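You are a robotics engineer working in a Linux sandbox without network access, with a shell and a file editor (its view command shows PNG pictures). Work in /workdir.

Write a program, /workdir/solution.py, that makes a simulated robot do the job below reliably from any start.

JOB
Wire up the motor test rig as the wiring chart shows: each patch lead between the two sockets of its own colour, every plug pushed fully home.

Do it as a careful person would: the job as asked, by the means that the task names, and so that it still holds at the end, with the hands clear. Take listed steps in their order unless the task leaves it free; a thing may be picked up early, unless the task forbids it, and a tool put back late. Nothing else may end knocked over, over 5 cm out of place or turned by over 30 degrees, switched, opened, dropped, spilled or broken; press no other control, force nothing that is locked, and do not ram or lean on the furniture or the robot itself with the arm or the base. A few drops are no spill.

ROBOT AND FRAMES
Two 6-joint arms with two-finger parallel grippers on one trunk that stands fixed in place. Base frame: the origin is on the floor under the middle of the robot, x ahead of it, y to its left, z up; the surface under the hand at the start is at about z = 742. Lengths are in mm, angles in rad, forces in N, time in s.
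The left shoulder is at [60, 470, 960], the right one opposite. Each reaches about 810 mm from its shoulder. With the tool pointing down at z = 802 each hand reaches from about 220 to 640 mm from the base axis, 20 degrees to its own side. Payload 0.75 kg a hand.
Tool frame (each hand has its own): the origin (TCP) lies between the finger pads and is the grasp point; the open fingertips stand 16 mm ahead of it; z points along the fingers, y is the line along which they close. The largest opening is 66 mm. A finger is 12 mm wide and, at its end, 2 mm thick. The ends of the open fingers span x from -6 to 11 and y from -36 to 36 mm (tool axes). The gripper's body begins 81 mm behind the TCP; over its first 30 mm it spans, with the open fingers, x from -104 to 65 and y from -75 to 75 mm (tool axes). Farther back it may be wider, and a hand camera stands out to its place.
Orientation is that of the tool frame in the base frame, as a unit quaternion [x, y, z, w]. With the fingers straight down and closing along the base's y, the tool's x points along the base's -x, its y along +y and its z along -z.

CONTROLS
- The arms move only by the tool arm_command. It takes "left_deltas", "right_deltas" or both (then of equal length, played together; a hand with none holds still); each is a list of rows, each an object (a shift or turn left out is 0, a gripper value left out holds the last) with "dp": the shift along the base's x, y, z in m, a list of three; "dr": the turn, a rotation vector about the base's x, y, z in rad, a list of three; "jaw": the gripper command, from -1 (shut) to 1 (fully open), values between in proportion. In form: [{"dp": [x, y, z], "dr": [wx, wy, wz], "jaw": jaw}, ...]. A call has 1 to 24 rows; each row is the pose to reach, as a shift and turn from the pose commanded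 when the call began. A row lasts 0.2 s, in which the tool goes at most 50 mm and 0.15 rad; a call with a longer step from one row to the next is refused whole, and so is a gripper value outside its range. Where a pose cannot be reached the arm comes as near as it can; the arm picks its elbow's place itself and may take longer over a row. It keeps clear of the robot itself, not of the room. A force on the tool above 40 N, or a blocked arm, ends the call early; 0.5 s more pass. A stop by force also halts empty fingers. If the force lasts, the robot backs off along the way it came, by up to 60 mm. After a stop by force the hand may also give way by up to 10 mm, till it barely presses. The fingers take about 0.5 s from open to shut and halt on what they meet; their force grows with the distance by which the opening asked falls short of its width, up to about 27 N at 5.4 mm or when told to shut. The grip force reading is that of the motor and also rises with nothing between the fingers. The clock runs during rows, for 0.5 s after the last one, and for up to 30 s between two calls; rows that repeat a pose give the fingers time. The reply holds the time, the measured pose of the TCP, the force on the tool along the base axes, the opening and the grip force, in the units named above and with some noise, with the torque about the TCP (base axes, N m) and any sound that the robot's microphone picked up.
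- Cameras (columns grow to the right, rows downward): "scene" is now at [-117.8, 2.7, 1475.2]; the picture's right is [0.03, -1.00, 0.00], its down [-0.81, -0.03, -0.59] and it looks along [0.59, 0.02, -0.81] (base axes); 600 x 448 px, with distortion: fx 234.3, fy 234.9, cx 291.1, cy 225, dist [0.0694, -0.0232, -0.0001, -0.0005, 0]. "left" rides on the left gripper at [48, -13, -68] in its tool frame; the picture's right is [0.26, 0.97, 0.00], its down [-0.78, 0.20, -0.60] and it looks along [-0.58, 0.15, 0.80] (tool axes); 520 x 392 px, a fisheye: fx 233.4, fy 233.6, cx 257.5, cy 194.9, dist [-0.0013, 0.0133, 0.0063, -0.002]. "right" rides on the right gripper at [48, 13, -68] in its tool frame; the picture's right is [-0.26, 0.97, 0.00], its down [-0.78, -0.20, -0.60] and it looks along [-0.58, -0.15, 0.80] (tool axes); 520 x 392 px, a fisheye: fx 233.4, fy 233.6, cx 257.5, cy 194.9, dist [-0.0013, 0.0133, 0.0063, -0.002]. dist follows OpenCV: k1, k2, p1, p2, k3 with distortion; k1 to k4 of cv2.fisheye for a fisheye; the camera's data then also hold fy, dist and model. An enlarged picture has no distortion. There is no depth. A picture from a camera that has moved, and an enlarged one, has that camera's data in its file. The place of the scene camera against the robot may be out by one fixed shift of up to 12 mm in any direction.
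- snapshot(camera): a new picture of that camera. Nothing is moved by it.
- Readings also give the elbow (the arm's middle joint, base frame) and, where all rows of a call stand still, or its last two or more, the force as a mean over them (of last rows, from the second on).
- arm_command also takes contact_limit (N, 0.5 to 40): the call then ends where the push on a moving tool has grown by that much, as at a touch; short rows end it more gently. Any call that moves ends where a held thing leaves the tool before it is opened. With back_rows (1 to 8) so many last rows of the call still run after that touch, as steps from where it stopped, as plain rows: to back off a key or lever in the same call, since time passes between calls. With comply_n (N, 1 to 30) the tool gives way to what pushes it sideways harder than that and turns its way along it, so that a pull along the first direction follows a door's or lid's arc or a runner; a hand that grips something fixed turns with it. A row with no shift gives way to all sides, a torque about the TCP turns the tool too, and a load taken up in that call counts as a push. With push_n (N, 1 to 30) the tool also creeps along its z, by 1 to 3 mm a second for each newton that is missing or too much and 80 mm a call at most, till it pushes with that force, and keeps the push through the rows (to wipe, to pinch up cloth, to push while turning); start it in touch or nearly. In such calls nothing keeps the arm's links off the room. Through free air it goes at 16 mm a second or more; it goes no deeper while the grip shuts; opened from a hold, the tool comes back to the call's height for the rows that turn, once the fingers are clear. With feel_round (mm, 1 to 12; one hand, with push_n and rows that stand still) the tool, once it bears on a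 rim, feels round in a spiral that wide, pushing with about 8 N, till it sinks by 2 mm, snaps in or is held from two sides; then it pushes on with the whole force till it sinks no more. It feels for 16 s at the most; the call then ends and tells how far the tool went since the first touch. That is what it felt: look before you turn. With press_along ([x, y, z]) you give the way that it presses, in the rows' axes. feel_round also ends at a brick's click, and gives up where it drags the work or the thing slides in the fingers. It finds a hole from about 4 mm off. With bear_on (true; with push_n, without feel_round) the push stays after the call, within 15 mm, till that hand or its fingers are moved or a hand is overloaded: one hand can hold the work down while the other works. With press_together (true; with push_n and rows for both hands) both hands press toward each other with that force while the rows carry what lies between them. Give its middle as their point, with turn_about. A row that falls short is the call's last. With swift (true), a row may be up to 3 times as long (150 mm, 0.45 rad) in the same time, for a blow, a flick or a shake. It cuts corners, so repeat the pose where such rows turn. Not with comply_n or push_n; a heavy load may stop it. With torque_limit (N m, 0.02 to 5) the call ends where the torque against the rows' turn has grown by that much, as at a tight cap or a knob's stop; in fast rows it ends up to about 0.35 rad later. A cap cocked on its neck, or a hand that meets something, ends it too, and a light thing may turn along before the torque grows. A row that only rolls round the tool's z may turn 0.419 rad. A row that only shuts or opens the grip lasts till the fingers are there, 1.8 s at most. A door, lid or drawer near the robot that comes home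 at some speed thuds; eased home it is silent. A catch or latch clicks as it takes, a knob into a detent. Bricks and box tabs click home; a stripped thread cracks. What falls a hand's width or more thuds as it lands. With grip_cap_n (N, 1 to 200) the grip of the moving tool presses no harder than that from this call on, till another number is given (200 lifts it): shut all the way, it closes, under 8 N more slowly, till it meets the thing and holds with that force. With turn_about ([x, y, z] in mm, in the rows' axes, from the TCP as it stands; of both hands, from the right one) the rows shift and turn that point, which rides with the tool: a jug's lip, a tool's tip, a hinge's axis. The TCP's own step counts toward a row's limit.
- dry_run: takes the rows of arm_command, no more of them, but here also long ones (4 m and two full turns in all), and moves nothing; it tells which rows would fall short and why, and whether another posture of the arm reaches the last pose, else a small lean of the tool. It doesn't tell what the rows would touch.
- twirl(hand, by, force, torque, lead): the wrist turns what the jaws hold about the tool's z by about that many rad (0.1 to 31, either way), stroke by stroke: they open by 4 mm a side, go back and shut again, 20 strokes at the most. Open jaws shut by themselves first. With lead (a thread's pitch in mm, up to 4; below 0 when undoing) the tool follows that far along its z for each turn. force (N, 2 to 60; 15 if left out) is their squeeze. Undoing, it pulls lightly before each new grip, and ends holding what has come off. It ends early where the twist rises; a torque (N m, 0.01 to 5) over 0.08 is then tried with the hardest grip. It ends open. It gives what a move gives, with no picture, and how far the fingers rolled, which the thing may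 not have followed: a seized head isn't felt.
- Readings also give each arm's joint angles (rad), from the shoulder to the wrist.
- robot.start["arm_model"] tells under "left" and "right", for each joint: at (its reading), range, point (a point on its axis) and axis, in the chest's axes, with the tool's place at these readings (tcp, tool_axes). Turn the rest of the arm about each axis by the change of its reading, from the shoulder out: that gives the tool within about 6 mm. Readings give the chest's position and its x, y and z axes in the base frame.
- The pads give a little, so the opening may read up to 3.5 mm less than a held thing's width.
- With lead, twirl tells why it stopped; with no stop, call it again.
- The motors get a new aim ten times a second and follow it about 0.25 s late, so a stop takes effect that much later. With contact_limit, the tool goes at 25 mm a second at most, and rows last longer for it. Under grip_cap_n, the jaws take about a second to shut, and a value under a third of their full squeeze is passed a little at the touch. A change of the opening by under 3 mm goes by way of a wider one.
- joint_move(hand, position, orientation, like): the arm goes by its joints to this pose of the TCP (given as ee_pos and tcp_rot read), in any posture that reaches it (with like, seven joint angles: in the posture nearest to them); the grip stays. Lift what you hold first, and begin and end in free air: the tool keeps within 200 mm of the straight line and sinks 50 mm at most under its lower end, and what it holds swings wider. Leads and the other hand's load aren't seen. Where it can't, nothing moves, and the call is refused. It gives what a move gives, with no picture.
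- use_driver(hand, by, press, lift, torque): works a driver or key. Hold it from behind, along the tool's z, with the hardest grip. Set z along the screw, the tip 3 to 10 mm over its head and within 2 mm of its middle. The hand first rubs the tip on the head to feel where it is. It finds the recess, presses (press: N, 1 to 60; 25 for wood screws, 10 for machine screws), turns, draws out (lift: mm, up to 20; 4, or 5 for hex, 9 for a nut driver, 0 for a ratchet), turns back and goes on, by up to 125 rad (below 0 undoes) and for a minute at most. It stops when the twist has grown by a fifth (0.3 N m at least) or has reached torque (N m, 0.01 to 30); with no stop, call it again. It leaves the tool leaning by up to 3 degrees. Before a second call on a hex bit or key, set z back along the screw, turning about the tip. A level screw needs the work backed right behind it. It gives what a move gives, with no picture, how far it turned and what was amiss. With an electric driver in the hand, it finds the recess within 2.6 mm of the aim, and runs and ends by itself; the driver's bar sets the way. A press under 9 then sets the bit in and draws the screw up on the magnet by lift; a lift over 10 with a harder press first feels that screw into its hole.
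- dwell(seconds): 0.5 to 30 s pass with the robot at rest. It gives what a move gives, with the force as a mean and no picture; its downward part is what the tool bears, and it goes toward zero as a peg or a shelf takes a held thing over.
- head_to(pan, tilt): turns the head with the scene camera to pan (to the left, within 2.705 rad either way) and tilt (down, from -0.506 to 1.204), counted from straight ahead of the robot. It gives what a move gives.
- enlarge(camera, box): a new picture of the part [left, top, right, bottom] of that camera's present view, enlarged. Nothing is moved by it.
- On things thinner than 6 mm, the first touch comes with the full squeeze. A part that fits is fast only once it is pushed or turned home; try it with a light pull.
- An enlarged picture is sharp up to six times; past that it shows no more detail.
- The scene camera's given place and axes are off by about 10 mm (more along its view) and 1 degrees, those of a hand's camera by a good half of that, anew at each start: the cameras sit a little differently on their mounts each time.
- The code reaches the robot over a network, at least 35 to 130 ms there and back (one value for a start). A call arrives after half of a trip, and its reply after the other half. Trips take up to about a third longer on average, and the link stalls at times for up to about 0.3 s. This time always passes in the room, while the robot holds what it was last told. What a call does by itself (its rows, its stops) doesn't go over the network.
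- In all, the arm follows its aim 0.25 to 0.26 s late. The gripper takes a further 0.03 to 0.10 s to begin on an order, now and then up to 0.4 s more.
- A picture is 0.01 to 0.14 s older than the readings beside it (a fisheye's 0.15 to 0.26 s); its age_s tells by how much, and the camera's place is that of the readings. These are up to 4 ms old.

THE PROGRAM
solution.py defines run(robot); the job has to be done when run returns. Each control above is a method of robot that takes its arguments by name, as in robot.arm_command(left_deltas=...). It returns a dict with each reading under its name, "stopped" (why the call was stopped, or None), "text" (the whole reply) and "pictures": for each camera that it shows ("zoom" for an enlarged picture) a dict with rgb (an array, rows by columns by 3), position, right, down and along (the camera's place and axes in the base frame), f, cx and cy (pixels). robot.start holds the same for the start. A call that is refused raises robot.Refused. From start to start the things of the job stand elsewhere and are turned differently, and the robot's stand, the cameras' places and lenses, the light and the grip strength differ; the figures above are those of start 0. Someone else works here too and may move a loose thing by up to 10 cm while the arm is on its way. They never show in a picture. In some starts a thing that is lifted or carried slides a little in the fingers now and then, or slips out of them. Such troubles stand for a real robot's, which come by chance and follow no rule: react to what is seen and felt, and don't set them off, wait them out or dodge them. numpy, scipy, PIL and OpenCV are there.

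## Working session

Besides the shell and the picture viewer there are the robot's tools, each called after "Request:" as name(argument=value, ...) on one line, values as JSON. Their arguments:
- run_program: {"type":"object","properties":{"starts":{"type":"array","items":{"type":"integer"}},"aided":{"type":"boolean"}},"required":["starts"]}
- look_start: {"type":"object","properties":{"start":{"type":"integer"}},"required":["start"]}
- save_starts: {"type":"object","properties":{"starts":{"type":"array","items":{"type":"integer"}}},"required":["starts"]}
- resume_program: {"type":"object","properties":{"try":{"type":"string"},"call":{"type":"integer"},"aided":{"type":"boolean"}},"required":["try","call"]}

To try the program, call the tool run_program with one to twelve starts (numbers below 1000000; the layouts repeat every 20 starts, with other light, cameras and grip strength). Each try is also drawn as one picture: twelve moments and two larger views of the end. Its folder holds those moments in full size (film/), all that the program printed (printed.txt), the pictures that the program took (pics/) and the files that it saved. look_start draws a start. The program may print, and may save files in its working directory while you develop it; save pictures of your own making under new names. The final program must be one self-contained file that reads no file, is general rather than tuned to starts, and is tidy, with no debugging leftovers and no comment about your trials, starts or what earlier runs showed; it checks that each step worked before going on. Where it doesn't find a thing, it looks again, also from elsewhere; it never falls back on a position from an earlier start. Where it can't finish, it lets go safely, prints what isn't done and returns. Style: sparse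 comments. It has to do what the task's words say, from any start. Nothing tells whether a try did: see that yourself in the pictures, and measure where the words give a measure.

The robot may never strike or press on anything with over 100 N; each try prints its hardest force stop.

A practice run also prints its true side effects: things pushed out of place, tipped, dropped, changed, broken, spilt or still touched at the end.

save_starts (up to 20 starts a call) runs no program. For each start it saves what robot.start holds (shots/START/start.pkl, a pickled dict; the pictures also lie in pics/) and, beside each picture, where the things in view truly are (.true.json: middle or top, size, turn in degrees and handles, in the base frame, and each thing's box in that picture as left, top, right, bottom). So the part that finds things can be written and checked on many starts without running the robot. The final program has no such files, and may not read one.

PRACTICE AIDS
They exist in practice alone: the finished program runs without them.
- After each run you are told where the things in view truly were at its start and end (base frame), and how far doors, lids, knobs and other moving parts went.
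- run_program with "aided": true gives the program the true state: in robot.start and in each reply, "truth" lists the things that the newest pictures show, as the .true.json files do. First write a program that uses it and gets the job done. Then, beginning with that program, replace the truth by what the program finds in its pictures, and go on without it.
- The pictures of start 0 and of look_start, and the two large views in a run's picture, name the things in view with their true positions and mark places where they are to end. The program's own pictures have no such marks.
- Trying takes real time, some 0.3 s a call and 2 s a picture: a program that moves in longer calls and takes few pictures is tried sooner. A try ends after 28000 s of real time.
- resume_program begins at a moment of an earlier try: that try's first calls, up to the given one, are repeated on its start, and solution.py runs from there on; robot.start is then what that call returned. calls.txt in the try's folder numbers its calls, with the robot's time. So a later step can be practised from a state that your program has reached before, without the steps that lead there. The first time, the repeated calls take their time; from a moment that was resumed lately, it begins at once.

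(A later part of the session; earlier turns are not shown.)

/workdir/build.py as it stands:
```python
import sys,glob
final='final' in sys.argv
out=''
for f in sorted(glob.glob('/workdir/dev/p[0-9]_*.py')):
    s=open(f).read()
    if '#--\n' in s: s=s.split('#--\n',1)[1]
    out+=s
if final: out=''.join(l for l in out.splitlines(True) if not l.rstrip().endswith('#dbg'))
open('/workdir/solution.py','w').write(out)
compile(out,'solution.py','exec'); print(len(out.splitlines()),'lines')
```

```bash
cd /workdir && cat dev/p5_job.py; cat dev/rd.py; cat dev/v1.py
```

```text
from p4_hand import *
#--

OPEN = 21.0
REACH = 588.0
BOX_TOP = TABLE + 70.0
TIP = PIN_END * X


def shifted(T, d):
    return frame(p=d) @ T


def box_round(pose, low, high):
    return apply(pose, [[x, y, z] for x in (low[0], high[0]) for y in (low[1], high[1]) for z in (low[2], high[2])])


def grasp_pose(plug, tilt, reverse=False):
    """The tool's pose with the fingertips on the table on both sides of a lying plug's barrel."""
    yaw = heading(plug) + np.pi * reverse
    R = attitude(yaw, tilt)
    corner = plug[:3, 3] - 2.7 * rot(Z * yaw)[:, 0] - BARREL_R * Z
    return frame(R, corner - R @ [6, 0, 16])


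def hand_points(gap):
    """Points on the outside of the fingers and the gripper's body, in the tool frame."""
    P = [[x * (6 + (16 - z) * 0.2), side * (gap / 2 + 1 + (16 - z) * 0.6), z]
         for z in np.arange(16, -81, -8) for x in (-1, 0, 1) for side in (-1, 1)]
    return np.array(P + [[x, y, z] for x in np.linspace(-104, 65, 7) for y in np.linspace(-75, 75, 5) for z in (-81, -111)])


class Job:
    def __init__(self, robot):
        self.robot = robot
        self.arms = [Arm(robot, 'left'), Arm(robot, 'right')]
        self.lens = View(robot.start['pictures']['scene'])
        self.home = set()
        self.fails = {c: 0 for c in COLOURS}

    def park(self, arm):
        rest = frame(attitude(), (330, 480 * arm.side, 950))
        here = arm.pose
        if np.linalg.norm(here[:3, 3] - rest[:3, 3]) > 40:
            arm.move(*[shifted(here, (860 - here[2, 3]) * Z)] * int(here[2, 3] < 850), rest, gap=OPEN, rest=0)

    def scene_views(self):
        views = [enlarge(self.robot, 'scene', self.lens, self.eye, [[x, y + d, z] for x, z in ((230, TABLE), (580, 820)) for d in (-200, 200)])
                 for y in self.middle + np.array([330, 0, -330])]
        for v in views:
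            v.T = self.eye
        return views

    def survey(self):
        for arm in self.arms:
            self.park(arm)
        self.robot.head_to(pan=0, tilt=0.92)
        self.eye, self.middle = View(self.robot.snapshot(camera='scene')['pictures']['scene']).told, 0
        self.S, self.eye = find_rig(self.scene_views())
        self.face, self.middle = self.S[0, 0], self.S[:, 1].mean()
        log('rig', self.S[0])  #dbg

    def see_sockets(self, arm, view, reach):
        near = [k for k, s in enumerate(self.S) if unit(s - view.T[:3, 3])[0] > 0.55]
        found = {k: find_socket(view, self.S[k], reach) for k in near}
        found = {k: p for k, p in found.items() if p is not None}
        if found:
            arm.saw(view, found.values(), self.S[list(found)])
        return found

    def calibrate(self, arm):
        side, face = arm.side, self.face
        end = self.S[0 if side > 0 else -1, 1]
        tips = np.r_[finger(OPEN, 1)[:1], finger(OPEN, -1)[:1]]
        for y in (260, 200, 140):
            arm.move(frame(attitude(0, 0.1), (340, y * side, 880)), gap=OPEN)
            view = arm.zoom(apply(arm.pose, tips), 55)
            note('tips', view=view, hand=arm.hand, gap=arm.gap)  #dbg
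            if arm.see_tips(view, 14):
                arm.learn()
                arm.tips = []
                if arm.see_tips(arm.place(view, arm.q), 2):
                    arm.learn()
                    break
        log(arm.hand, 'mount', arm.x[21:24], y)  #dbg
        stations = [(-100, end - 50 * side, 870, -0.2, 45), (-130, 50 * side, 860, 0.3, 45), (-70, 20 * side, 840, -0.3, 38),
                    (-60, end / 2, 840, -0.35, 35), (-55, end - 30 * side, 840, 0.3, 30)]
        views = []
        for n, (x, y, z, yaw, tilt) in enumerate(stations):
            arm.move(frame(attitude(yaw * side, np.radians(tilt)), (face + x, y, z)), gap=66, rest=3)
            view = arm.snapshot()
            views.append(view)
            if n < 2:
                found = match_row([view], face, view.T[1, 3], 260, 4, 4)
                if found:
                    arm.saw(view, found.values(), self.S[list(found)])
            else:
                found = self.see_sockets(arm, view, 8)
            log(arm.hand, 'station', n, len(found), np.mean([found[k] - self.S[k] for k in found], 0) if found else '')  #dbg
            note('station', view=view, hand=arm.hand)  #dbg
            arm.learn()
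        arm.postures, arm.sights = [], []
        for view in views:
            self.see_sockets(arm, arm.place(view, view.q), 3)
        arm.learn()
        e = np.linalg.norm(arm.fit.fun[:-27].reshape(-1, 3), axis=1); x = arm.x  #dbg
        log(arm.hand, len(e), 'res %.1f %.1f' % (np.median(e), e.max()), 'b', x[:3], 'dq', np.degrees(x[3:9]), 'fl', np.degrees(x[10:14]), 'm', x[21:24], np.degrees(x[24:]))  #dbg
        self.park(arm)

    def best_view(self, point):
        return min(self.views, key=lambda v: np.abs(v.project(point) / v.rgb.shape[1::-1] - 0.5).max())

    def look(self):
        """Finds the loose plugs with both hands out of the way."""
        for arm in self.arms:
            self.park(arm)
        self.views = self.scene_views()
        self.top = top = TopView(self.views, (200, self.middle - 540), (640, self.middle + 540))
        before = (top.P[..., 0] < self.face - 4) | (np.abs(top.P[..., 1] - self.middle) > 335)
        self.loose = {}
        for colour in COLOURS:
            wanted = sum(c == colour and k not in self.home for k, (c, _) in enumerate(SOCKETS))
            found = []
            for score, pose in top.plugs(colour, before) if wanted else []:
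                pose, share = fit_plug(self.best_view(pose[:3, 3]), colour, pose, np.array([3, 2, 0.3, 0.02, 0.15]), top.mat)
                if score + share > 1.35:
                    found.append((score + share, pose))
            found.sort(key=lambda f: -f[0])
            self.loose[colour] = [pose for _, pose in found[:wanted]]
            if len(found) < wanted or wanted and found[wanted - 1][0] < 1.7: log('look', colour, wanted, np.array([f[0] for f in found]))  #dbg
        note('look', views=self.views, loose=self.loose, S=self.S, home=set(self.home))  #dbg

    def clear_of_rig(self, tool, gap=OPEN):
        P = apply(tool, hand_points(gap))
        beside = np.abs(P[:, 1] - self.middle) < 330
        hit = beside & (P[:, 0] > self.face - 5) & (P[:, 2] < BOX_TOP + np.where(P[:, 0] > self.face + 25, 45, 6))
        for k in self.home:
            d = P - self.S[k]
            hit |= (d[:, 0] > -43) & (np.hypot(d[:, 1], np.maximum(d[:, 2], 0)) < 8) & (d[:, 2] > -12)
        return not hit.any()

    def seat_pose(self, arm, k, held):
        """The cheapest turn of a held plug about its pin that lets the arm seat it, as (cost, plug pose)."""
        options = []
        for roll in (0, 8, 16, 24):
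            plug = frame(rot(-X * np.radians(roll) * arm.side), self.S[k] - BARREL_END * X)
            stretch = arm.stretch(plug @ inverse(held))
            if stretch < REACH:
                options.append((roll / 16 + max(stretch - 540, 0) / 30, roll, plug))
        return min(options, key=lambda o: o[:2])[::2] if options else (np.inf, None)

    def clutter(self, colour, plug):
        """How much of each other colour lies where the fingers would close."""
        xy = apply(plug, grid(np.zeros(3), X, np.arange(-8, 11, 2), Y, np.arange(-11, 12)))[..., :2]
        return {c: self.top.read(m, xy).mean() * 8 for c, m in self.top.member.items() if c != colour}

    def ways(self, colour):
        """Ways to take a loose plug of this colour to a socket, the cheapest first."""
        empty = [k for k, (c, _) in enumerate(SOCKETS) if c == colour and k not in self.home]
        ways = []
        for plug in self.loose[colour]:
            crowd = sum(self.clutter(colour, plug).values())
            others = [p for p in self.loose[colour] if p is not plug]
            for k in empty:
                cost = 2 * crowd + np.linalg.norm(self.S[k] - plug[:3, 3]) / 200
                if others and np.sign(self.S[k, 1] - plug[1, 3]) == np.sign(others[0][1, 3] - plug[1, 3]):
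                    cost += 0.7
                for arm in self.arms:
                    for tilt, dear in ((30, 0), (38, 0.5), (45, 1), (20, 1)):
                        tool = grasp_pose(plug, np.radians(tilt))
                        seat = self.seat_pose(arm, k, inverse(tool) @ plug)[0]
                        if seat < np.inf and self.can_take(arm, tool):
                            ways.append((cost + dear + seat + max(arm.stretch(tool) - 550, 0) / 30, plug, k, arm, np.radians(tilt)))
        return sorted(ways, key=lambda w: w[0])

    def can_take(self, arm, tool):
        yaw = np.arctan2(-tool[0, 1], tool[1, 1])
        return 170 < arm.stretch(tool) < REACH and abs(yaw + 0.3 * arm.side) < 2.0 and self.clear_of_rig(tool)

    def order(self):
        """The leads still to do, in the order in which they get least in each other's way."""
        todo = [c for c in COLOURS if any(s[0] == c and k not in self.home for k, s in enumerate(SOCKETS))]
        before = np.zeros((len(todo), len(todo)))
        for i, a in enumerate(todo):
            legs = [self.S[k, 1] for k, (c, _) in enumerate(SOCKETS) if c == a and k not in self.home]
            crowds = [self.clutter(a, plug) for plug in self.loose[a]]
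            for j, b in enumerate(todo):
                if a != b:
                    before[i, j] = sum(2 * crowd[b] for crowd in crowds) + 0.01 * (j < i)
                    before[i, j] += sum(np.exp(-((p[1, 3] - y) / 22) ** 2) for p in self.loose[b] for y in legs)
                    before[i, j] += 3 * self.fails[a] + 2 * (len(legs) == 2 and any(SOCKETS[k][0] == b for k in self.home))
        best = {(): (0, [])}
        for size in range(1, len(todo) + 1):
            for group in combinations(range(len(todo)), size):
                rests = [(i, tuple(j for j in group if j != i)) for i in group]
                best[group] = min((before[i, list(rest)].sum() + best[rest][0], [i] + best[rest][1]) for i, rest in rests)
        return [todo[i] for i in best[tuple(range(len(todo)))][1]]

    def aim_fingers(self, view, colour, plug, mat):
        """Where along a plug, and how wide on either side of it, the fingers have the most room."""
        along, across = np.arange(-16, 19), np.arange(-15, 15.1, 0.5)
        P = apply(plug, grid(-3 * Z, X, along, Y, across))
        uv = view.project(P)
        member = memberships(view.at(uv)[0], mat)
        ring = np.array([[s, BARREL_R * np.cos(a), BARREL_R * np.sin(a)] for s in (TAIL_END, PIN_END) for a in np.arange(0, 6.3, 0.4)])
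        own = depth_in(uv, view.project(apply(plug, ring))) > -0.008 * view.f[0]
        things = sum(m * ~own if c == colour else m for c, m in member.items())
        options = []
        for shift in (0, -3, 3, -6, 6):
            rows = (along >= shift - 8) & (along <= shift + 9)
            for left in (5, 3, 1.5):
                for right in (5, 3, 1.5):
                    columns = (across < BARREL_R + left + 2) & (across > -BARREL_R - right - 2)
                    area = things[rows][:, columns].sum() * 0.5
                    options.append((area + abs(shift) + 6 / left + 6 / right, area, shift, left, right))
        return min(options)[1:]

    def pick(self, arm, colour, plug, tilt, reverse=False):
        """Takes up a lying plug. Returns its pose in the tool frame, or None."""
        hover = shifted(grasp_pose(plug, tilt, reverse), 40 * Z)
        arm.move(shifted(hover, 55 * Z), hover, gap=OPEN, rest=2)
        tips = apply(arm.pose, np.r_[finger(OPEN, 1)[:1], finger(OPEN, -1)[:1]])
        view = arm.zoom(np.r_[box_round(plug, (-40, -25, 0), (35, 25, 0)), tips], 20)
        self.mat = mat = mat_colour(view.rgb)
        seen, share = fit_plug(view, colour, plug, np.array([4, 4, 2, 0.03, 0.08]), mat, arm.fingers(view), (5, 3, 1.5, 0.8))
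        note('hover', view=view, hand=arm.hand, colour=colour, plug=plug, seen=seen, gap=arm.gap)  #dbg
        log('hover', colour, 'share %.2f' % share, 'shift', seen[:3, 3] - plug[:3, 3], np.degrees(rotvec(seen[:3, :3] @ plug[:3, :3].T)), 'q', arm.q)  #dbg
        if share < 0.5:
            return None
        area, shift, left, right = self.aim_fingers(view, colour, seen, mat)
        gap = 2 * BARREL_R + left + right
        grasp = grasp_pose(seen @ frame(p=(shift, (left - right) / 2, 0)), tilt, reverse)
        arm.move(shifted(grasp, 14 * Z), gap=gap)
        arm.settle(shifted(grasp, 14 * Z), 14 * Z, np.array([1, 1, 2]) * (0.7 + 0.3 * min(left, right)))
        arm.move(shifted(grasp, -2 * Z), speed=0.3)
        log('down area %.0f' % area, shift, left, right, 'miss', arm.pose[:3, 3] - grasp[:3, 3], 'tip z %.1f' % (apply(arm.pose, [6, 0, 16])[2] - TABLE), arm.force)  #dbg
        held = inverse(shifted(grasp, max(arm.pose[2, 3] - grasp[2, 3], 0) * Z)) @ frame(rot(Z * heading(seen)), seen[:3, 3])
        held[1, 3] = 0
        arm.grip(0)
        log('shut', arm.gap, arm.pose[:3, 3] - grasp[:3, 3], arm.force)  #dbg
        if not 8.5 < arm.gap < 11.5:
            arm.grip(gap)
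            return None
        return held

    def in_hand(self, arm, view, colour, held):
        """Measures how the plug lies in the fingers."""
        spread, fits = np.array([2.5, 0.5, 1.5, 0.08, 0.012]), []
        for x, z, pitch in ((0, 0, 0), (5, 0, 0), (-5, 0, 0), (0, 0, 0.2), (0, 0, -0.2), (0, -4, 0), (0, 4, 0)):
            guess = view.tool @ held @ frame(rot(Y * pitch), (x, 0, z))
            fits.append(fit_plug(view, colour, guess, spread, self.mat, arm.fingers(view)))
            if fits[-1][1] > 0.85:
                break
        seen, share = max(fits, key=lambda f: f[1])
        return inverse(view.tool) @ seen, share

    def plug_in(self, arm, k, held):
        """Carries the held plug to its socket and pushes it home."""
        colour = SOCKETS[k][0]
        seat = self.seat_pose(arm, k, held)[1]
        for attempt in range(3):
            look = shifted(seat, -48 * X) @ inverse(held) @ frame(p=0.75 * (arm.mount[1, 3] + arm.x[22]) * Y)
            way = [] if attempt else [shifted(arm.pose, (825 - arm.pose[2, 3]) * Z), shifted(look, 35 * Z)]
            if arm.move(*way, look, rest=2) or arm.gap < 8.5:
                log('lost', arm.gap, arm.reply['stopped'])  #dbg
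                return False
            view = arm.zoom(np.r_[box_round(arm.pose @ held, (-34, -7, -7), (30, 7, 7)), box_round(frame(p=self.S[k]), (0, -14, -14), (0, 14, 14))], 8)
            seen, share = self.in_hand(arm, view, colour, held)
            found = find_socket(view, self.S[k], 6, 0.4)
            note('held', view=view, hand=arm.hand, colour=colour, held=held, seen=view.tool @ seen, gap=arm.gap, socket=self.S[k], found=found, mat=self.mat)  #dbg
            log('held share %.2f' % share, (inverse(held) @ seen)[:3, 3], np.degrees(rotvec((inverse(held) @ seen)[:3, :3])), 'socket', None if found is None else found - self.S[k], 'q', arm.q)  #dbg
            if share > 0.5:
                held = seen
            goal = shifted(seat, (0 * X if found is None else found - self.S[k]) - 21 * X) @ inverse(held)
            tip = apply(held, TIP)
            arm.move(shifted(goal, -12 * X), goal)
            arm.settle(goal, tip, (2.5, 1.2, 1.2), 2)
            before = apply(arm.pose, tip)  #dbg
            arm.update(self.robot.arm_command(**{arm.hand + '_deltas': [dict()] * 3}, push_n=20, press_along=[1, 0, 0], feel_round=3))
            depth = apply(arm.pose, tip)[0] - self.face
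            snapped = 'snap' in arm.reply['text']
            note('move', reply=arm.reply)  #dbg
            log('feel', snapped, 'from', before - self.S[k], 'to', apply(arm.pose, tip) - self.S[k], arm.force, arm.gap, [l[:110] for l in arm.reply['text'].split('\n') if not l.startswith(('left', 'right', 'chest', 'head', 'clock'))])  #dbg
            if found is not None:
                arm.saw(view, [found], [self.S[k]])
            if snapped and depth > 11:
                arm.grip(OPEN)
                arm.move(shifted(arm.pose, -35 * arm.pose[:3, 2] + 10 * Z + 8 * X), rest=0)
                arm.learn()
                return True
            arm.move(shifted(arm.pose, -(depth + 8) * X), speed=0.3)
        return False

    def step(self):
        self.look()
        order = self.order()
        log('order', order)  #dbg
        for colour in order:
            ways = self.ways(colour)
            if ways:
                cost, plug, k, arm, tilt = ways[0]
                log('== way', colour, 'cost %.1f' % cost, plug[:2, 3], '%.0f' % np.degrees(heading(plug)), 'to', k, self.S[k, 1].round(), arm.hand, np.degrees(tilt))  #dbg
                held = self.pick(arm, colour, plug, tilt)
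                if held is not None and self.plug_in(arm, k, held):
                    self.home.add(k)
                    self.fails[colour] = 0
                else:
                    self.fails[colour] += 1
                    if held is not None:
                        arm.move(shifted(arm.pose, -60 * X), shifted(arm.pose, -60 * X - (arm.pose[2, 3] - 763) * Z))
                        arm.grip(OPEN)
                return True
            log('no way', colour, [(p[:2, 3], np.degrees(heading(p)).round()) for p in self.loose[colour]])  #dbg
        return False


def run(robot):
    DBG['file'], DBG['log'] = open('notes.pkl', 'wb'), open('log.txt', 'w')  #dbg
    job = Job(robot)
    job.survey()
    for arm in job.arms:
        job.calibrate(arm)
    for _ in range(22):
        if len(job.home) == 18 or not job.step():
            break
    job.look()
    print('home', len(job.home))  #dbg
import pickle,glob,sys
from p5_job import *
def V(d):
    v=View.__new__(View); v.__dict__.update(d); return v
def notes(path,kinds=None):
    f=open(path+'/notes.pkl','rb')
    while True:
        try: k,t,d=pickle.load(f)
        except Exception: return
        if kinds and k not in kinds: continue
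        for a in d:
            if isinstance(d[a],dict) and d[a].get('isview'): d[a]=V(d[a])
            if a=='views': d[a]=[V(w) for w in d[a]]
        yield k,t,d
def draw(view,poses,size=330,text='',flip=True,extra=()):
    im=np.clip(255*(view.rgb/255.)**0.8,0,255).astype(np.uint8).copy()
    for pose,col in poses:
        if pose is None: continue
        P,n,_=outline(view,pose)
        for p in view.project(apply(pose,np.r_[P,[[PIN_END,0,0]]])): cv2.circle(im,tuple(map(int,np.round(p))),2,col,-1)
    for P in extra:
        if P is not None: cv2.drawMarker(im,tuple(map(int,np.round(view.project(P)))),(0,255,255),0,14,1)
    if flip: im=im[::-1,::-1]
    k=size/max(im.shape[:2]); im=cv2.resize(im,None,fx=k,fy=k,interpolation=cv2.INTER_AREA)
    out=np.zeros((size,size,3),np.uint8); out[:im.shape[0],:im.shape[1]]=im[:size,:size]
    cv2.putText(out,text,(3,size-6),0,0.45,(255,0,255),1,cv2.LINE_AA); return out
def tile(ims,cols,name='view/b.png'):
    ims=ims+[np.zeros_like(ims[0])]*(-len(ims)%cols)
    cv2.imwrite(name,np.vstack([np.hstack(ims[i:i+cols]) for i in range(0,len(ims),cols)])[...,::-1])
import sys; sys.path.insert(0,'dev')
from rd import *
ims=[]
for k,t,d in notes(sys.argv[1],('hover','held','after')):
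    ims.append(draw(d['view'],[(d['seen'],(255,255,0))],380,'%s %.0f'%(k,t),extra=[d.get('found'),d.get('socket')]))
tile(ims,4)
```

```bash
cd /workdir && cp solution.py dev/solution_run008.py && python3 build.py
```

```text
971 lines
```

Request:
run_program(starts=[0,1,2,3])

```text
start 0: the program ran to its end; ended at 833 s after 417 calls; force stops 2, the hardest at 40 N; side effects: none; picture: runs/009_start0/film.png
truly, at the start (base frame, mm): red patch lead middle [354.0, 150.0, 746.0]; red plug middle [465.0, 140.0, 748.0], turned -100.0 degrees; red plug middle [463.0, 117.0, 748.0], turned -102.0 degrees; black patch lead middle [308.0, 363.0, 744.0]; black plug middle [423.0, 370.0, 748.0], turned -97.0 degrees; black plug middle [417.0, 328.0, 748.0], turned -97.0 degrees; yellow patch lead middle [313.0, -54.0, 744.0]; yellow plug middle [422.0, -19.0, 748.0], turned -83.0 degrees; yellow plug middle [427.0, -61.0, 748.0], turned -83.0 degrees; green patch lead middle [333.0, 207.0, 745.0]; green plug middle [444.0, 245.0, 748.0], turned -80.0 degrees; green plug middle [441.0, 212.0, 748.0], turned -75.0 degrees; white patch lead middle [342.0, 52.0, 744.0]; white plug middle [456.0, 67.0, 748.0], turned -93.0 degrees; white plug middle [453.0, 25.0, 748.0], turned -93.0 degrees; blue patch lead middle [361.0, -247.0, 748.0]
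truly, at the end (base frame, mm): red patch lead middle [436.0, 156.0, 768.0]; red plug middle [508.0, 269.0, 784.0], turned 91.0 degrees; red plug middle [508.0, 70.0, 784.0], turned 90.0 degrees; black patch lead middle [427.0, 140.0, 770.0]; black plug middle [508.0, 40.0, 784.0], turned -90.0 degrees; black plug middle [508.0, 240.0, 784.0], turned -90.0 degrees; yellow patch lead middle [405.0, 205.0, 775.0]; yellow plug middle [506.0, 155.0, 784.0], turned -91.0 degrees; yellow plug middle [423.0, 115.0, 765.0], turned -126.0 degrees; green patch lead middle [433.0, 98.0, 767.0]; green plug middle [508.0, -20.0, 784.0], turned -91.0 degrees; green plug middle [508.0, 185.0, 784.0], turned -90.0 degrees; white patch lead middle [397.0, 141.0, 760.0]; white plug middle [508.0, 125.0, 784.0], turned -90.0 degrees; white plug middle [455.0, 99.0, 749.0], turned -61.0 degrees; blue patch lead middle [415.0, -203.0, 762.0]
home 13

start 1: the program ran to its end; ended at 931 s after 460 calls; force stops 1, the hardest at 40 N; side effects: none; picture: runs/009_start1/film.png
truly, at the start (base frame, mm): red patch lead middle [336.0, 20.0, 744.0]; red plug middle [445.0, 53.0, 748.0], turned -84.0 degrees; red plug middle [450.0, 11.0, 748.0], turned -84.0 degrees; black patch lead middle [355.0, 227.0, 744.0]; black plug middle [454.0, 284.0, 748.0], turned -71.0 degrees; black plug middle [467.0, 244.0, 748.0], turned -71.0 degrees; yellow patch lead middle [298.0, -123.0, 744.0]; yellow plug middle [411.0, -113.0, 748.0], turned -96.0 degrees; yellow plug middle [407.0, -155.0, 748.0], turned -96.0 degrees; green patch lead middle [277.0, 162.0, 744.0]; green plug middle [390.0, 145.0, 748.0], turned -104.0 degrees; green plug middle [382.0, 133.0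, 748.0], turned -97.0 degrees; white patch lead middle [324.0, -57.0, 744.0]; white plug middle [435.0, -29.0, 748.0], turned -87.0 degrees; white plug middle [438.0, -71.0, 748.0], turned -87.0 degrees; blue patch lead middle [309.0, -293.0, 744.0]
truly, at the end (base frame, mm): red patch lead middle [414.0, 67.0, 763.0]; red plug middle [508.0, 170.0, 784.0], turned -90.0 degrees; red plug middle [508.0, -30.0, 784.0], turned -90.0 degrees; black patch lead middle [419.0, 48.0, 769.0]; black plug middle [508.0, -60.0, 784.0], turned -90.0 degrees; black plug middle [508.0, 140.0, 784.0], turned -90.0 degrees; yellow patch lead middle [414.0, -19.0, 766.0]; yellow plug middle [508.0, -90.0, 784.0], turned -90.0 degrees; yellow plug middle [508.0, 55.0, 784.0], turned -90.0 degrees; green patch lead middle [405.0, 127.0, 759.0]; green plug middle [430.0, 247.0, 748.0], turned -31.0 degrees; green plug middle [508.0, 85.0, 784.0], turned -90.0 degrees; white patch lead middle [394.0, -92.0, 758.0]; white plug middle [493.0, -12.0, 749.0], turned -77.0 degrees; white plug middle [508.0, -150.0, 784.0], turned -90.0 degrees; blue patch lead middle [361.0, -299.0, 745.0]
home 13

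start 2: the program ran to its end; ended at 1049 s after 452 calls; force stops 0; side effects: none; picture: runs/009_start2/film.png
truly, at the start (base frame, mm): red patch lead middle [281.0, 265.0, 745.0]; red plug middle [399.0, 275.0, 748.0], turned -88.0 degrees; red plug middle [387.0, 235.0, 748.0], turned -94.0 degrees; black patch lead middle [280.0, 454.0, 744.0]; black plug middle [392.0, 431.0, 748.0], turned -112.0 degrees; black plug middle [376.0, 392.0, 748.0], turned -112.0 degrees; yellow patch lead middle [352.0, 82.0, 744.0]; yellow plug middle [466.0, 103.0, 748.0], turned -97.0 degrees; yellow plug middle [461.0, 61.0, 748.0], turned -97.0 degrees; green patch lead middle [357.0, 319.0, 744.0]; green plug middle [453.0, 385.0, 748.0], turned -64.0 degrees; green plug middle [466.0, 344.0, 748.0], turned -66.0 degrees; white patch lead middle [260.0, 133.0, 744.0]; white plug middle [373.0, 152.0, 748.0], turned -91.0 degrees; white plug middle [372.0, 110.0, 748.0], turned -91.0 degrees; blue patch lead middle [317.0, -110.0, 744.0]
truly, at the end (base frame, mm): red patch lead middle [370.0, 358.0, 755.0]; red plug middle [508.0, 370.0, 784.0], turned -90.0 degrees; red plug middle [394.0, 229.0, 748.0], turned -148.0 degrees; black patch lead middle [280.0, 454.0, 744.0]; black plug middle [392.0, 431.0, 748.0], turned -112.0 degrees; black plug middle [376.0, 392.0, 748.0], turned -113.0 degrees; yellow patch lead middle [467.0, 212.0, 776.0]; yellow plug middle [508.0, 255.0, 784.0], turned -90.0 degrees; yellow plug middle [507.0, 110.0, 784.0], turned -91.0 degrees; green patch lead middle [445.0, 187.0, 765.0]; green plug middle [508.0, 80.0, 784.0], turned -90.0 degrees; green plug middle [508.0, 285.0, 784.0], turned -90.0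 degrees; white patch lead middle [380.0, 173.0, 756.0]; white plug middle [508.0, 225.0, 784.0], turned -91.0 degrees; white plug middle [421.0, 32.0, 752.0], turned -152.0 degrees; blue patch lead middle [399.0, -134.0, 761.0]
home 12

start 3: the program ran to its end; ended at 837 s after 428 calls; force stops 1, the hardest at 40 N; side effects: none; picture: runs/009_start3/film.png
truly, at the start (base frame, mm): red patch lead middle [269.0, 55.0, 744.0]; red plug middle [371.0, 107.0, 748.0], turned -74.0 degrees; red plug middle [383.0, 67.0, 748.0], turned -74.0 degrees; black patch lead middle [336.0, 223.0, 744.0]; black plug middle [431.0, 287.0, 748.0], turned -66.0 degrees; black plug middle [448.0, 248.0, 748.0], turned -66.0 degrees; yellow patch lead middle [321.0, -60.0, 744.0]; yellow plug middle [435.0, -65.0, 748.0], turned -103.0 degrees; yellow plug middle [425.0, -106.0, 748.0], turned -103.0 degrees; green patch lead middle [286.0, 186.0, 746.0]; green plug middle [401.0, 204.0, 748.0], turned -92.0 degrees; green plug middle [395.0, 162.0, 748.0], turned -89.0 degrees; white patch lead middle [350.0, 17.0, 744.0]; white plug middle [466.0, 19.0, 748.0], turned -116.0 degrees; white plug middle [448.0, -19.0, 748.0], turned -116.0 degrees; blue patch lead middle [277.0, -235.0, 744.0]
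truly, at the end (base frame, mm): red patch lead middle [388.0, 166.0, 760.0]; red plug middle [508.0, 220.0, 784.0], turned -90.0 degrees; red plug middle [468.0, 65.0, 754.0], turned -115.0 degrees; black patch lead middle [401.0, 183.0, 764.0]; black plug middle [479.0, 113.0, 759.0], turned -109.0 degrees; black plug middle [508.0, 190.0, 784.0], turned -90.0 degrees; yellow patch lead middle [415.0, 33.0, 766.0]; yellow plug middle [508.0, -40.0, 784.0], turned -90.0 degrees; yellow plug middle [508.0, 105.0, 784.0], turned -90.0 degrees; green patch lead middle [427.0, 34.0, 766.0]; green plug middle [508.0, -70.0, 784.0], turned -91.0 degrees; green plug middle [508.0, 135.0, 784.0], turned -90.0 degrees; white patch lead middle [382.0, 50.0, 751.0]; white plug middle [508.0, 75.0, 784.0], turned -91.0 degrees; white plug middle [458.0, -25.0, 748.0], turned -135.0 degrees; blue patch lead middle [429.0, -227.0, 764.0]
home 12
```

```bash
cd /workdir && grep -v settle runs/009_start0/log.txt | cut -c1-260 | head -150
```

```text
   6.0 rig [518.48 255.37 784.  ]
  10.5 left mount [ 2.5   2.24 -8.29] 260
  13.8 left station 0 9 [ 0.   26.72  9.75]
  16.9 left station 1 12 [0.   3.47 0.12]
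  20.2 left station 2 11 [ 0.   -0.84 -0.12]
  22.8 left station 3 5 [0.   0.4  0.12]
  25.9 left station 4 5 [0.   1.26 0.61]
  25.9 left 45 res 0.3 1.3 b [ -4.28 -14.87  -1.51] dq [ 0.02  0.   -0.48  0.22 -0.62 -2.86] fl [ 0.05 -0.55 -0.06 -0.43] m [ 2.99  2.61 -9.08] [ 0.29 -0.07 -0.21]
  32.4 right mount [-2.68 -0.53  4.44] 260
  35.7 right station 0 8 [ 0.   26.3  11.47]
  39.2 right station 1 11 [ 0.   -6.65 15.16]
  42.2 right station 2 12 [ 0.    1.35 -1.72]
  45.1 right station 3 9 [0.   0.02 1.1 ]
  48.3 right station 4 6 [ 0.   -1.16  0.46]
  48.3 right 49 res 0.3 1.1 b [ -4.55 -17.17  -3.25] dq [-1.35 -0.52 -0.08  4.61 -1.64 -2.5 ] fl [ 0.18 -0.95  0.18 -0.35] m [-1.98 -0.92  3.81] [-0.36 -0.21 -0.01]
  51.8 order ['white', 'green', 'black', 'purple', 'brown', 'red', 'orange', 'yellow', 'blue']
  51.8 == way white cost 0.6 [452.12  52.2 ] -3 to 4 110.0 left 29.999999999999996
  58.0 hover white share 0.90 shift [-2.35 -0.19  3.57] [0.16 2.66 0.34] q [ 0.94  0.73  1.44 -0.62  0.73  1.35]
  60.8 down area 2 0 5 5 miss [-1.37  0.29 -2.77] tip z 0.8 [-4.9  5.4  3.7]
  60.8 shut 9.9 [-0.93 -0.51 -2.75] [-3.68  4.95  3.22]
  65.2 held share 0.80 [2.97 0.07 1.02] [-0.   -0.93  0.96] socket [0.   0.01 1.08] q [ 0.87  0.66  1.62 -0.7   0.65  1.44]
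  71.4 feel True from [-5.26 -0.53  1.07] to [15.32 -0.54 -1.2 ] [-11.23   7.63   4.65] 10.1 ['the left tool went since the first touch: [6.5, -0.6, -0.6]', 'heard: snap', 'stopped in row 3 (left hand): it sank and bears again, or is held from two sides; the c
  77.7 order ['white', 'green', 'black', 'purple', 'brown', 'red', 'orange', 'yellow', 'blue']
  77.7 == way white cost 3.1 [451.55   8.82] -21 to 9 -65.0 left 29.999999999999996
  84.1 hover white share 0.79 shift [-2.47  0.6   3.73] [1.88 4.9  0.41] q [ 0.94  0.77  1.36 -0.47  0.62  0.95]
  86.9 down area 6 0 5 5 miss [ 0.45 -0.28 -0.54] tip z 3.2 [-3.6  4.7  2.3]
  86.9 shut 9.9 [ 0.66 -0.78 -0.54] [-2.78  4.74  2.5 ]
  92.1 held share 0.62 [-1.11 -0.45 -0.3 ] [0.   2.88 0.15] socket [0.   2.11 0.13] q [ 0.99  0.92  1.14 -0.47  0.53  1.49]
 100.3 feel False from [-3.87  2.15  0.22] to [ 8.93 -1.28 -2.53] [-11.29  10.19   1.24] 10.1 ['the left tool went since the first touch: [10.5, -0.8, -2.9]', 'stopped in row 3 (left hand): it sank and bears again, or is held from two sides; the commanded pose
 103.3 held share 0.57 [ 1.06  0.25 -0.51] [ 0.   -2.83  0.26] socket [0.   1.9  0.27] q [ 1.02  0.93  1.16 -0.6   0.51  1.62]
 110.2 feel False from [-5.18  1.47 -0.55] to [  7.6   -4.13 -10.97] [-12.67  12.51   3.45] 10.1 ['the left tool went since the first touch: [7.5, -3.0, -7.9]', 'stopped in row 3 (left hand): it sank and bears again, or is held from two sides; the commanded po
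 113.1 held share 0.50 [-3.98 -0.25  3.36] [ -0.   -10.77   0.64] socket [0.   1.89 0.22] q [ 1.    0.91  1.15 -0.47  0.51  1.49]
 130.6 feel False from [-5.22  2.22  0.1 ] to [ 16.22 -11.39  -4.93] [-12.95   2.62  -0.56] 9.9 ['the left tool went since the first touch: [16.0, -5.3, -1.7]', 'stopped in row 3 (left hand): it sank and bears again, or is held from two sides; the commanded po
 141.8 look red 2 [1.99 1.67]
 141.8 order ['green', 'black', 'purple', 'brown', 'orange', 'yellow', 'blue', 'white', 'red']
 141.8 == way green cost 0.5 [437.31 196.82] 15 to 2 170.0 left 29.999999999999996
 147.1 hover green share 0.95 shift [-1.66 -0.02  2.03] [-0.73  2.76  0.41] q [ 0.8   0.5   1.9  -0.81  0.65  1.74]
 149.9 down area 1 0 5 5 miss [ 0.48 -0.22 -2.35] tip z -0.3 [-3.9  3.1  4.2]
 149.9 shut 10.1 [ 1.14 -1.14 -2.17] [-2.03  2.13  2.44]
 154.6 held share 0.95 [ 0.48 -0.02  1.1 ] [-0.    0.88  0.05] socket [ 0.   -0.18  0.41] q [ 0.78  0.55  1.82 -0.78  0.53  1.46]
 175.3 feel False from [-4.47 -0.    0.94] to [ 0.11  2.27 -6.58] [-12.98   0.88  -0.18] 9.9 ['the left tool went since the first touch: [1.2, 1.7, 1.5]']
 177.8 held share 0.97 [ 0.48  0.16 -0.81] [-0.    2.6   0.77] socket None q [ 0.75  0.52  1.82 -0.87  0.52  1.54]
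 197.8 feel True from [-5.07 -0.05 -0.73] to [16.42 -0.4  -0.55] [-12.83   0.96   0.25] 9.9 ['the left tool went since the first touch: [16.9, 4.1, 4.7]', 'heard: snap', 'stopped in row 3 (left hand): it sank and bears again, or is held from two sides; the com
 203.9 look red 2 [1.99 1.65]
 203.9 order ['green', 'black', 'purple', 'brown', 'orange', 'yellow', 'blue', 'white', 'red']
 203.9 == way green cost 2.9 [452.54 239.32] 13 to 8 -35.0 left 29.999999999999996
 208.8 hover green share 0.97 shift [-1.74 -0.07  2.2 ] [-0.7   3.06  0.23] q [ 0.68  0.46  1.99 -0.87  0.54  1.67]
 211.7 down area 0 0 5 5 miss [ 0.53  0.15 -0.55] tip z 1.7 [-2.4  2.3  2.6]
 211.7 shut 9.9 [ 1.27 -0.43 -1.22] [-2.82  2.45  2.33]
 217.4 held share 0.93 [ 1.02 -0.1  -0.84] [ 0.   -3.89  0.55] socket [ 0.    0.49 -0.04] q [ 0.96  0.83  1.31 -0.51  0.43  1.52]
 225.1 feel False from [-4.4  -0.03  0.81] to [10.53 -3.83 -5.99] [-12.5   10.47   2.8 ] 10.1 ['the left tool went since the first touch: [9.6, -0.2, -2.4]', 'stopped in row 3 (left hand): it sank and bears again, or is held from two sides; the commanded pose 
 228.1 held share 0.91 [-0.45  0.1   0.62] [-0.   -5.16 -0.25] socket [ 0.    0.69 -0.34] q [ 0.94  0.83  1.3  -0.34  0.45  1.33]
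 245.8 feel True from [-4.61  1.16 -0.34] to [18.23 -3.48 -4.06] [-15.41   7.96   2.18] 10.1 ['the left tool went since the first touch: [12.8, -0.7, -0.4]', 'heard: snap', 'stops so far: 1, the hardest at 40 N', 'stopped in row 3 (left hand): the force on the
 252.9 look red 2 [1.99 1.47]
 252.9 order ['black', 'purple', 'brown', 'orange', 'yellow', 'blue', 'white', 'red']
 252.9 == way black cost 1.0 [413.41 313.75] -7 to 1 225.0 left 29.999999999999996
 257.4 hover black share 0.72 shift [ 0.33  0.4  -0.5 ] [ 0.05  0.49 -0.29] q [ 0.47  0.26  2.37 -1.44  0.18  1.78]
 260.3 down area 1 0 5 5 miss [ 1.13  0.34 -0.24] tip z -0.7 [-6.6  2.3  7.8]
 260.3 shut 9.9 [ 2.37  2.72 -0.13] [-6.01  2.85  8.07]
 265.1 held share 0.85 [1.92 0.41 0.08] [ 0.   -3.89  0.35] socket [ 0.    0.21 -0.1 ] q [ 0.68  0.47  1.98 -0.87  0.42  1.49]
 277.8 feel True from [-4.71 -0.31  0.85] to [19.72 -0.31 -3.82] [-12.65   4.24   4.23] 9.9 ['the left tool went since the first touch: [7.3, -0.1, -1.2]', 'heard: snap', 'stops so far: 1, the hardest at 40 N', 'stopped in row 3 (left hand): it sank and bears 
 284.0 look red 2 [1.99 1.48]
 284.0 order ['black', 'purple', 'brown', 'orange', 'yellow', 'blue', 'white', 'red']
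 284.0 == way black cost 2.0 [423.01 356.35] 41 to 6 25.0 left 29.999999999999996
 288.7 hover black share 0.75 shift [-0.46  1.16 -0.44] [ 0.09 -0.1   0.23] q [ 0.53  0.36  2.17 -0.9   0.65  2.03]
 291.6 down area 1 0 5 5 miss [-0.19  1.21 -0.27] tip z -0.7 [-7.2  0.6  9.9]
 291.6 shut 9.9 [ 1.28 -0.02  0.02] [-4.3   1.17  7.88]
 297.6 held share 0.86 [ 1.07  0.29 -0.32] [-0.   -0.53  0.35] socket [ 0.   -0.35  0.42] q [ 0.98  0.84  1.23 -0.58  0.85  1.37]
 318.4 feel False from [-2.88 -0.42  0.26] to [  4.1  -11.84   5.27] [-13.57   0.68  -0.57] 9.9 ['the left tool went since the first touch: [1.9, -1.6, 1.0]', 'stops so far: 1, the hardest at 40 N']
 321.8 held share 0.85 [ 0.21  0.21 -0.53] [  0.   -10.54  -0.03] socket None q [ 0.9   0.83  1.24 -0.59  0.85  1.34]
 330.8 feel True from [-5.61  0.78  0.24] to [19.76 -1.49 -4.78] [-13.45  10.56   4.06] 10.1 ['the left tool went since the first touch: [7.8, -0.6, -1.9]', 'heard: snap', 'stops so far: 1, the hardest at 40 N', 'stopped in row 3 (left hand): it sank and bears
 337.5 look red 2 [1.87 1.49]
 337.5 order ['purple', 'brown', 'orange', 'yellow', 'blue', 'white', 'red']
 337.5 == way purple cost 1.9 [ 387.43 -313.25] 1 to 17 -345.0 right 29.999999999999996
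 342.0 hover purple share 0.97 shift [-0.31  1.43  1.98] [-0.04  2.03 -0.26] q [ 0.68  0.28  2.35 -1.36  0.34  1.89]
 344.8 down area 2 0 5 5 miss [ 0.37  0.06 -1.41] tip z 0.5 [-4.  -1.4  3.8]
 344.8 shut 9.9 [ 1.33 -0.24 -1.59] [-3.11 -1.82  4.47]
 349.4 held share 0.95 [ 1.92 -0.31  0.49] [ 0.   -0.61 -1.1 ] socket [0.   0.59 1.46] q [ 0.49  0.38  2.17 -1.15  0.28  1.52]
 356.0 feel True from [-4.6   0.49  0.95] to [16.8   1.08 -0.9 ] [-11.12  -2.43   2.33] 9.9 ['the right tool went since the first touch: [16.1, 1.1, -3.4]', 'heard: snap', 'stops so far: 1, the hardest at 40 N', 'stopped in row 3 (right hand): it sank and bear
 361.1 look red 2 [1.86 1.5 ]
 361.1 look brown 2 [1.93]
 361.1 order ['purple', 'brown', 'orange', 'yellow', 'blue', 'white', 'red']
 361.1 == way purple cost 1.9 [ 387.46 -270.32] -2 to 13 -200.0 right 29.999999999999996
 365.7 hover purple share 0.90 shift [-1.13  0.75  1.27] [ 0.07  2.38 -0.19] q [ 0.8   0.33  2.23 -1.16  0.44  1.81]
 368.6 down area 8 0 5 5 miss [ 0.32 -1.   -2.05] tip z -0.8 [-1.9 -2.8  3.3]
 368.6 shut 10.1 [ 0.21  0.48 -1.98] [-2.44 -2.85  2.71]
 373.3 held share 0.98 [ 0.5  -0.12  0.68] [-0.    1.17 -0.49] socket None q [ 0.81  0.56  1.8  -0.85  0.55  1.45]
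 380.8 feel False from [-4.18  1.25 -0.27] to [13.49  1.12 -2.61] [-10.99  -6.45   1.47] 10.1 ['the right tool went since the first touch: [12.7, 0.4, -2.2]', 'stops so far: 1, the hardest at 40 N', 'stopped in row 3 (right hand): it sank and bears again, or i
 383.9 held share 0.91 [ 0.28 -0.1  -0.05] [ 0.   -3.09 -0.41] socket [0.   0.12 0.21] q [ 0.82  0.56  1.82 -0.92  0.53  1.53]
 389.1 feel False from [-6.79 -0.03 -0.31] to [12.36  0.79 -4.02] [-12.07  -7.04   5.1 ] 10.1 ['the right tool went since the first touch: [10.6, -0.1, -1.7]', 'stops so far: 1, the hardest at 40 N', 'stopped in row 3 (right hand): it sank and bears again, or 
 392.0 held share 0.95 [-0.03 -0.08  0.15] [ 0.  -3.3 -0.2] socket None q [ 0.81  0.56  1.79 -0.77  0.55  1.36]
 399.4 feel True from [-4.8  -0.79  0.01] to [16.66  0.5  -1.51] [-12.35  -7.29   4.77] 9.9 ['the right tool went since the first touch: [6.3, 0.4, -0.3]', 'heard: snap', 'stops so far: 1, the hardest at 40 N', 'stopped in row 3 (right hand): it sank and bears
 405.4 look red 2 [1.87 1.5 ]
 405.4 look blue 2 [1.83 1.63]
 405.4 order ['blue', 'brown', 'orange', 'yellow', 'white', 'red']
 405.4 no way blue [(array([ 498.89, -135.98]), np.float64(50.0)), (array([ 492.18, -160.06]), np.float64(27.0))]
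 405.4 == way brown cost 1.1 [ 428.81 -366.69] -12 to 16 -315.0 right 29.999999999999996
 409.6 hover brown share 0.93 shift [-0.53  0.46  1.19] [ 0.36  1.69 -0.34] q [ 0.51  0.31  2.27 -1.24  0.38  1.8 ]
 412.4 down area 13 0 5 5 miss [ 0.2   0.01 -1.68] tip z -0.5 [-2.3  0.   3.7]
 412.4 shut 9.9 [ 1.07 -0.24 -1.8 ] [-2.32 -0.65  3.1 ]
 417.0 held share 0.91 [ 1.42 -0.4   0.27] [ 0.   -0.35 -0.81] socket [0.   0.3  0.25] q [ 0.58  0.41  2.11 -1.06  0.34  1.49]
 430.6 feel True from [-4.28  0.35  0.67] to [16.66  0.74 -2.48] [-13.15  -2.17   0.96] 9.9 ['the right tool went since the first touch: [16.7, 0.6, 4.2]', 'heard: snap', 'stops so far: 1, the hardest at 40 N', 'stopped in row 3 (right hand): it sank and bears
 436.0 look red 2 [1.89 1.5 ]
 436.0 look blue 2 [1.84 1.67]
 436.0 order ['brown', 'blue', 'orange', 'yellow', 'white', 'red']
 436.0 == way brown cost 2.0 [ 423.05 -410.08] -35 to 11 -140.0 right 29.999999999999996
 440.4 hover brown share 0.88 shift [-0.66  0.48  0.92] [ 1.21  1.72 -0.46] q [ 0.48  0.33  2.24 -1.09  0.57  2.  ]
 443.2 down area 20 0 5 5 miss [ 0.4  -0.78 -1.5 ] tip z -0.6 [-3.9 -2.5  3.5]
 443.2 shut 10.1 [ 0.47 -1.34 -2.01] [-4.74 -2.01  6.08]
 449.2 held share 0.93 [-0.07 -0.27  0.56] [ 0.    0.3  -1.49] socket [ 0.    0.17 -0.07] q [ 0.9   0.67  1.58 -0.76  0.68  1.42]
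 456.8 feel True from [-5.01 -0.08 -0.15] to [16.71  0.47 -2.22] [-12.61  -8.28   3.65] 10.1 ['the right tool went since the first touch: [15.0, -0.9, 0.1]', 'heard: snap', 'stops so far: 1, the hardest at 40 N', 'stopped in row 3 (right hand): it sank and bea
 463.0 look red 2 [1.87 1.5 ]
 463.0 look blue 2 [1.66 1.49]
 463.0 order ['blue', 'orange', 'yellow', 'white', 'red']
 463.0 no way blue [(array([ 491.92, -160.05]), np.float64(27.0)), (array([ 498.71, -136.12]), np.float64(50.0))]
 463.0 == way orange cost 3.5 [ 445.62 -122.36] 15 to 12 -170.0 right 29.999999999999996
 468.3 hover orange share 0.97 shift [-1.42  0.24  1.6 ] [-0.58  2.11 -0.24] q [ 0.89  0.61  1.68 -0.72  0.5   1.15]
 471.2 down area 18 0 5 5 miss [-0.75  0.84 -2.24] tip z -0.7 [-3.6 -4.5  2.6]
 471.2 shut 10.1 [-0.15  1.03 -2.26] [-3.46 -4.66  3.39]
 475.7 held share 0.91 [ 1.84 -0.26  0.58] [-0.  -0.8 -0.1] socket [ 0.   -0.26  0.15] q [ 0.86  0.61  1.7  -0.81  0.61  1.45]
 482.0 feel True from [-5.78 -0.24 -0.65] to [16.15  0.85 -2.07] [-11.97  -7.81   4.91] 9.9 ['the right tool went since the first touch: [6.4, 0.4, -0.5]', 'heard: snap', 'stops so far: 1, the hardest at 40 N', 'stopped in row 3 (right hand): it sank and bears
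 487.9 look red 2 [1.89 1.49]
 487.9 look blue 2 [1.54 1.43]
 487.9 order ['orange', 'yellow', 'blue', 'white', 'red']
 487.9 == way orange cost 5.1 [ 457.76 -164.  ] 23 to 15 -285.0 right 29.999999999999996
 493.0 hover orange share 0.72 shift [-1.54  0.37  1.26] [-0.61  1.49  0.42] q [ 0.78  0.55  1.81 -0.63  0.35  0.88]
 498.2 down area 125 6 1.5 1.5 miss [5.85 2.52 7.33] tip z 8.4 [-6.9 -5.6 16.9]
 498.2 shut 1.5 [8.37 1.46 9.05] [-7.74 -7.18 17.71]
 504.4 look red 2 [1.87 1.5 ]
 504.4 look orange 1 []
 504.4 look blue 2 [1.44]
 504.4 order ['blue', 'orange', 'yellow', 'white', 'red']
 504.4 no way blue [(array([ 492.14, -160.61]), np.float64(29.0))]
 504.4 no way orange []
 504.4 == way yellow cost 3.1 [417.3  -34.49] 8 to 3 140.0 left 29.999999999999996
 510.6 hover yellow share 1.00 shift [-1.24 -0.49  2.75] [-0.42  2.94  0.63] q [ 1.1   0.99  0.92 -0.55  1.11  1.5 ]
 513.4 down area 13 0 5 5 miss [-0.5   1.43 -2.96] tip z -0.2 [-5.5 10.3  5.1]
 513.4 shut 9.9 [-0.47  0.56 -3.04] [-4.79  9.17  4.66]
 518.6 held share 0.90 [2.88 0.2  0.85] [-0.   -0.01  0.81] socket [0.   0.62 0.4 ] q [ 0.83  0.6   1.73 -0.73  0.59  1.45]
 525.3 feel True from [-4.64  0.96  0.86] to [17.29 -0.64 -1.8 ] [-11.87   6.62   4.87] 10.1 ['the left tool went since the first touch: [6.5, -0.5, -0.6]', 'heard: snap', 'stops so far: 1, the hardest at 40 N', 'stopped in row 3 (left hand): it sank and bears
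 531.5 look red 2 [1.9  1.43]
 531.5 look orange 1 []
 531.5 look blue 2 [1.45 1.35]
 531.5 order ['yellow', 'blue', 'white', 'red', 'orange']
 531.5 == way yellow cost 3.9 [ 416.37 -115.23] -66 to 7 -5.0 left 38.0
 538.5 hover yellow share 0.98 shift [-1.94  0.49  2.82] [2.81 1.24 0.15] q [ 0.98  0.93  1.1   0.25  0.47 -0.33]
 541.4 down area 24 -6 5 5 miss [ 0.86  2.88 -3.21] tip z -0.1 [-4.6  8.5  5.7]
 541.4 shut 9.9 [-2.05 -0.12 -3.1 ] [-3.95  5.52  4.19]
 547.8 held share 0.82 [5.1  0.07 0.41] [0.  0.1 0.1] socket [ 0.   -0.05  0.55] q [ 1.05  0.9   1.18 -0.76  0.86  1.56]
 554.6 feel False from [-5.68  0.57 -0.25] to [11.09 -2.96 -6.84] [-11.14   9.98   2.75] 10.4 ['the left tool went since the first touch: [8.8, -0.3, -2.7]', 'stops so far: 1, the hardest at 40 N', 'stopped in row 3 (left hand): it sank and bears again, or is 
```

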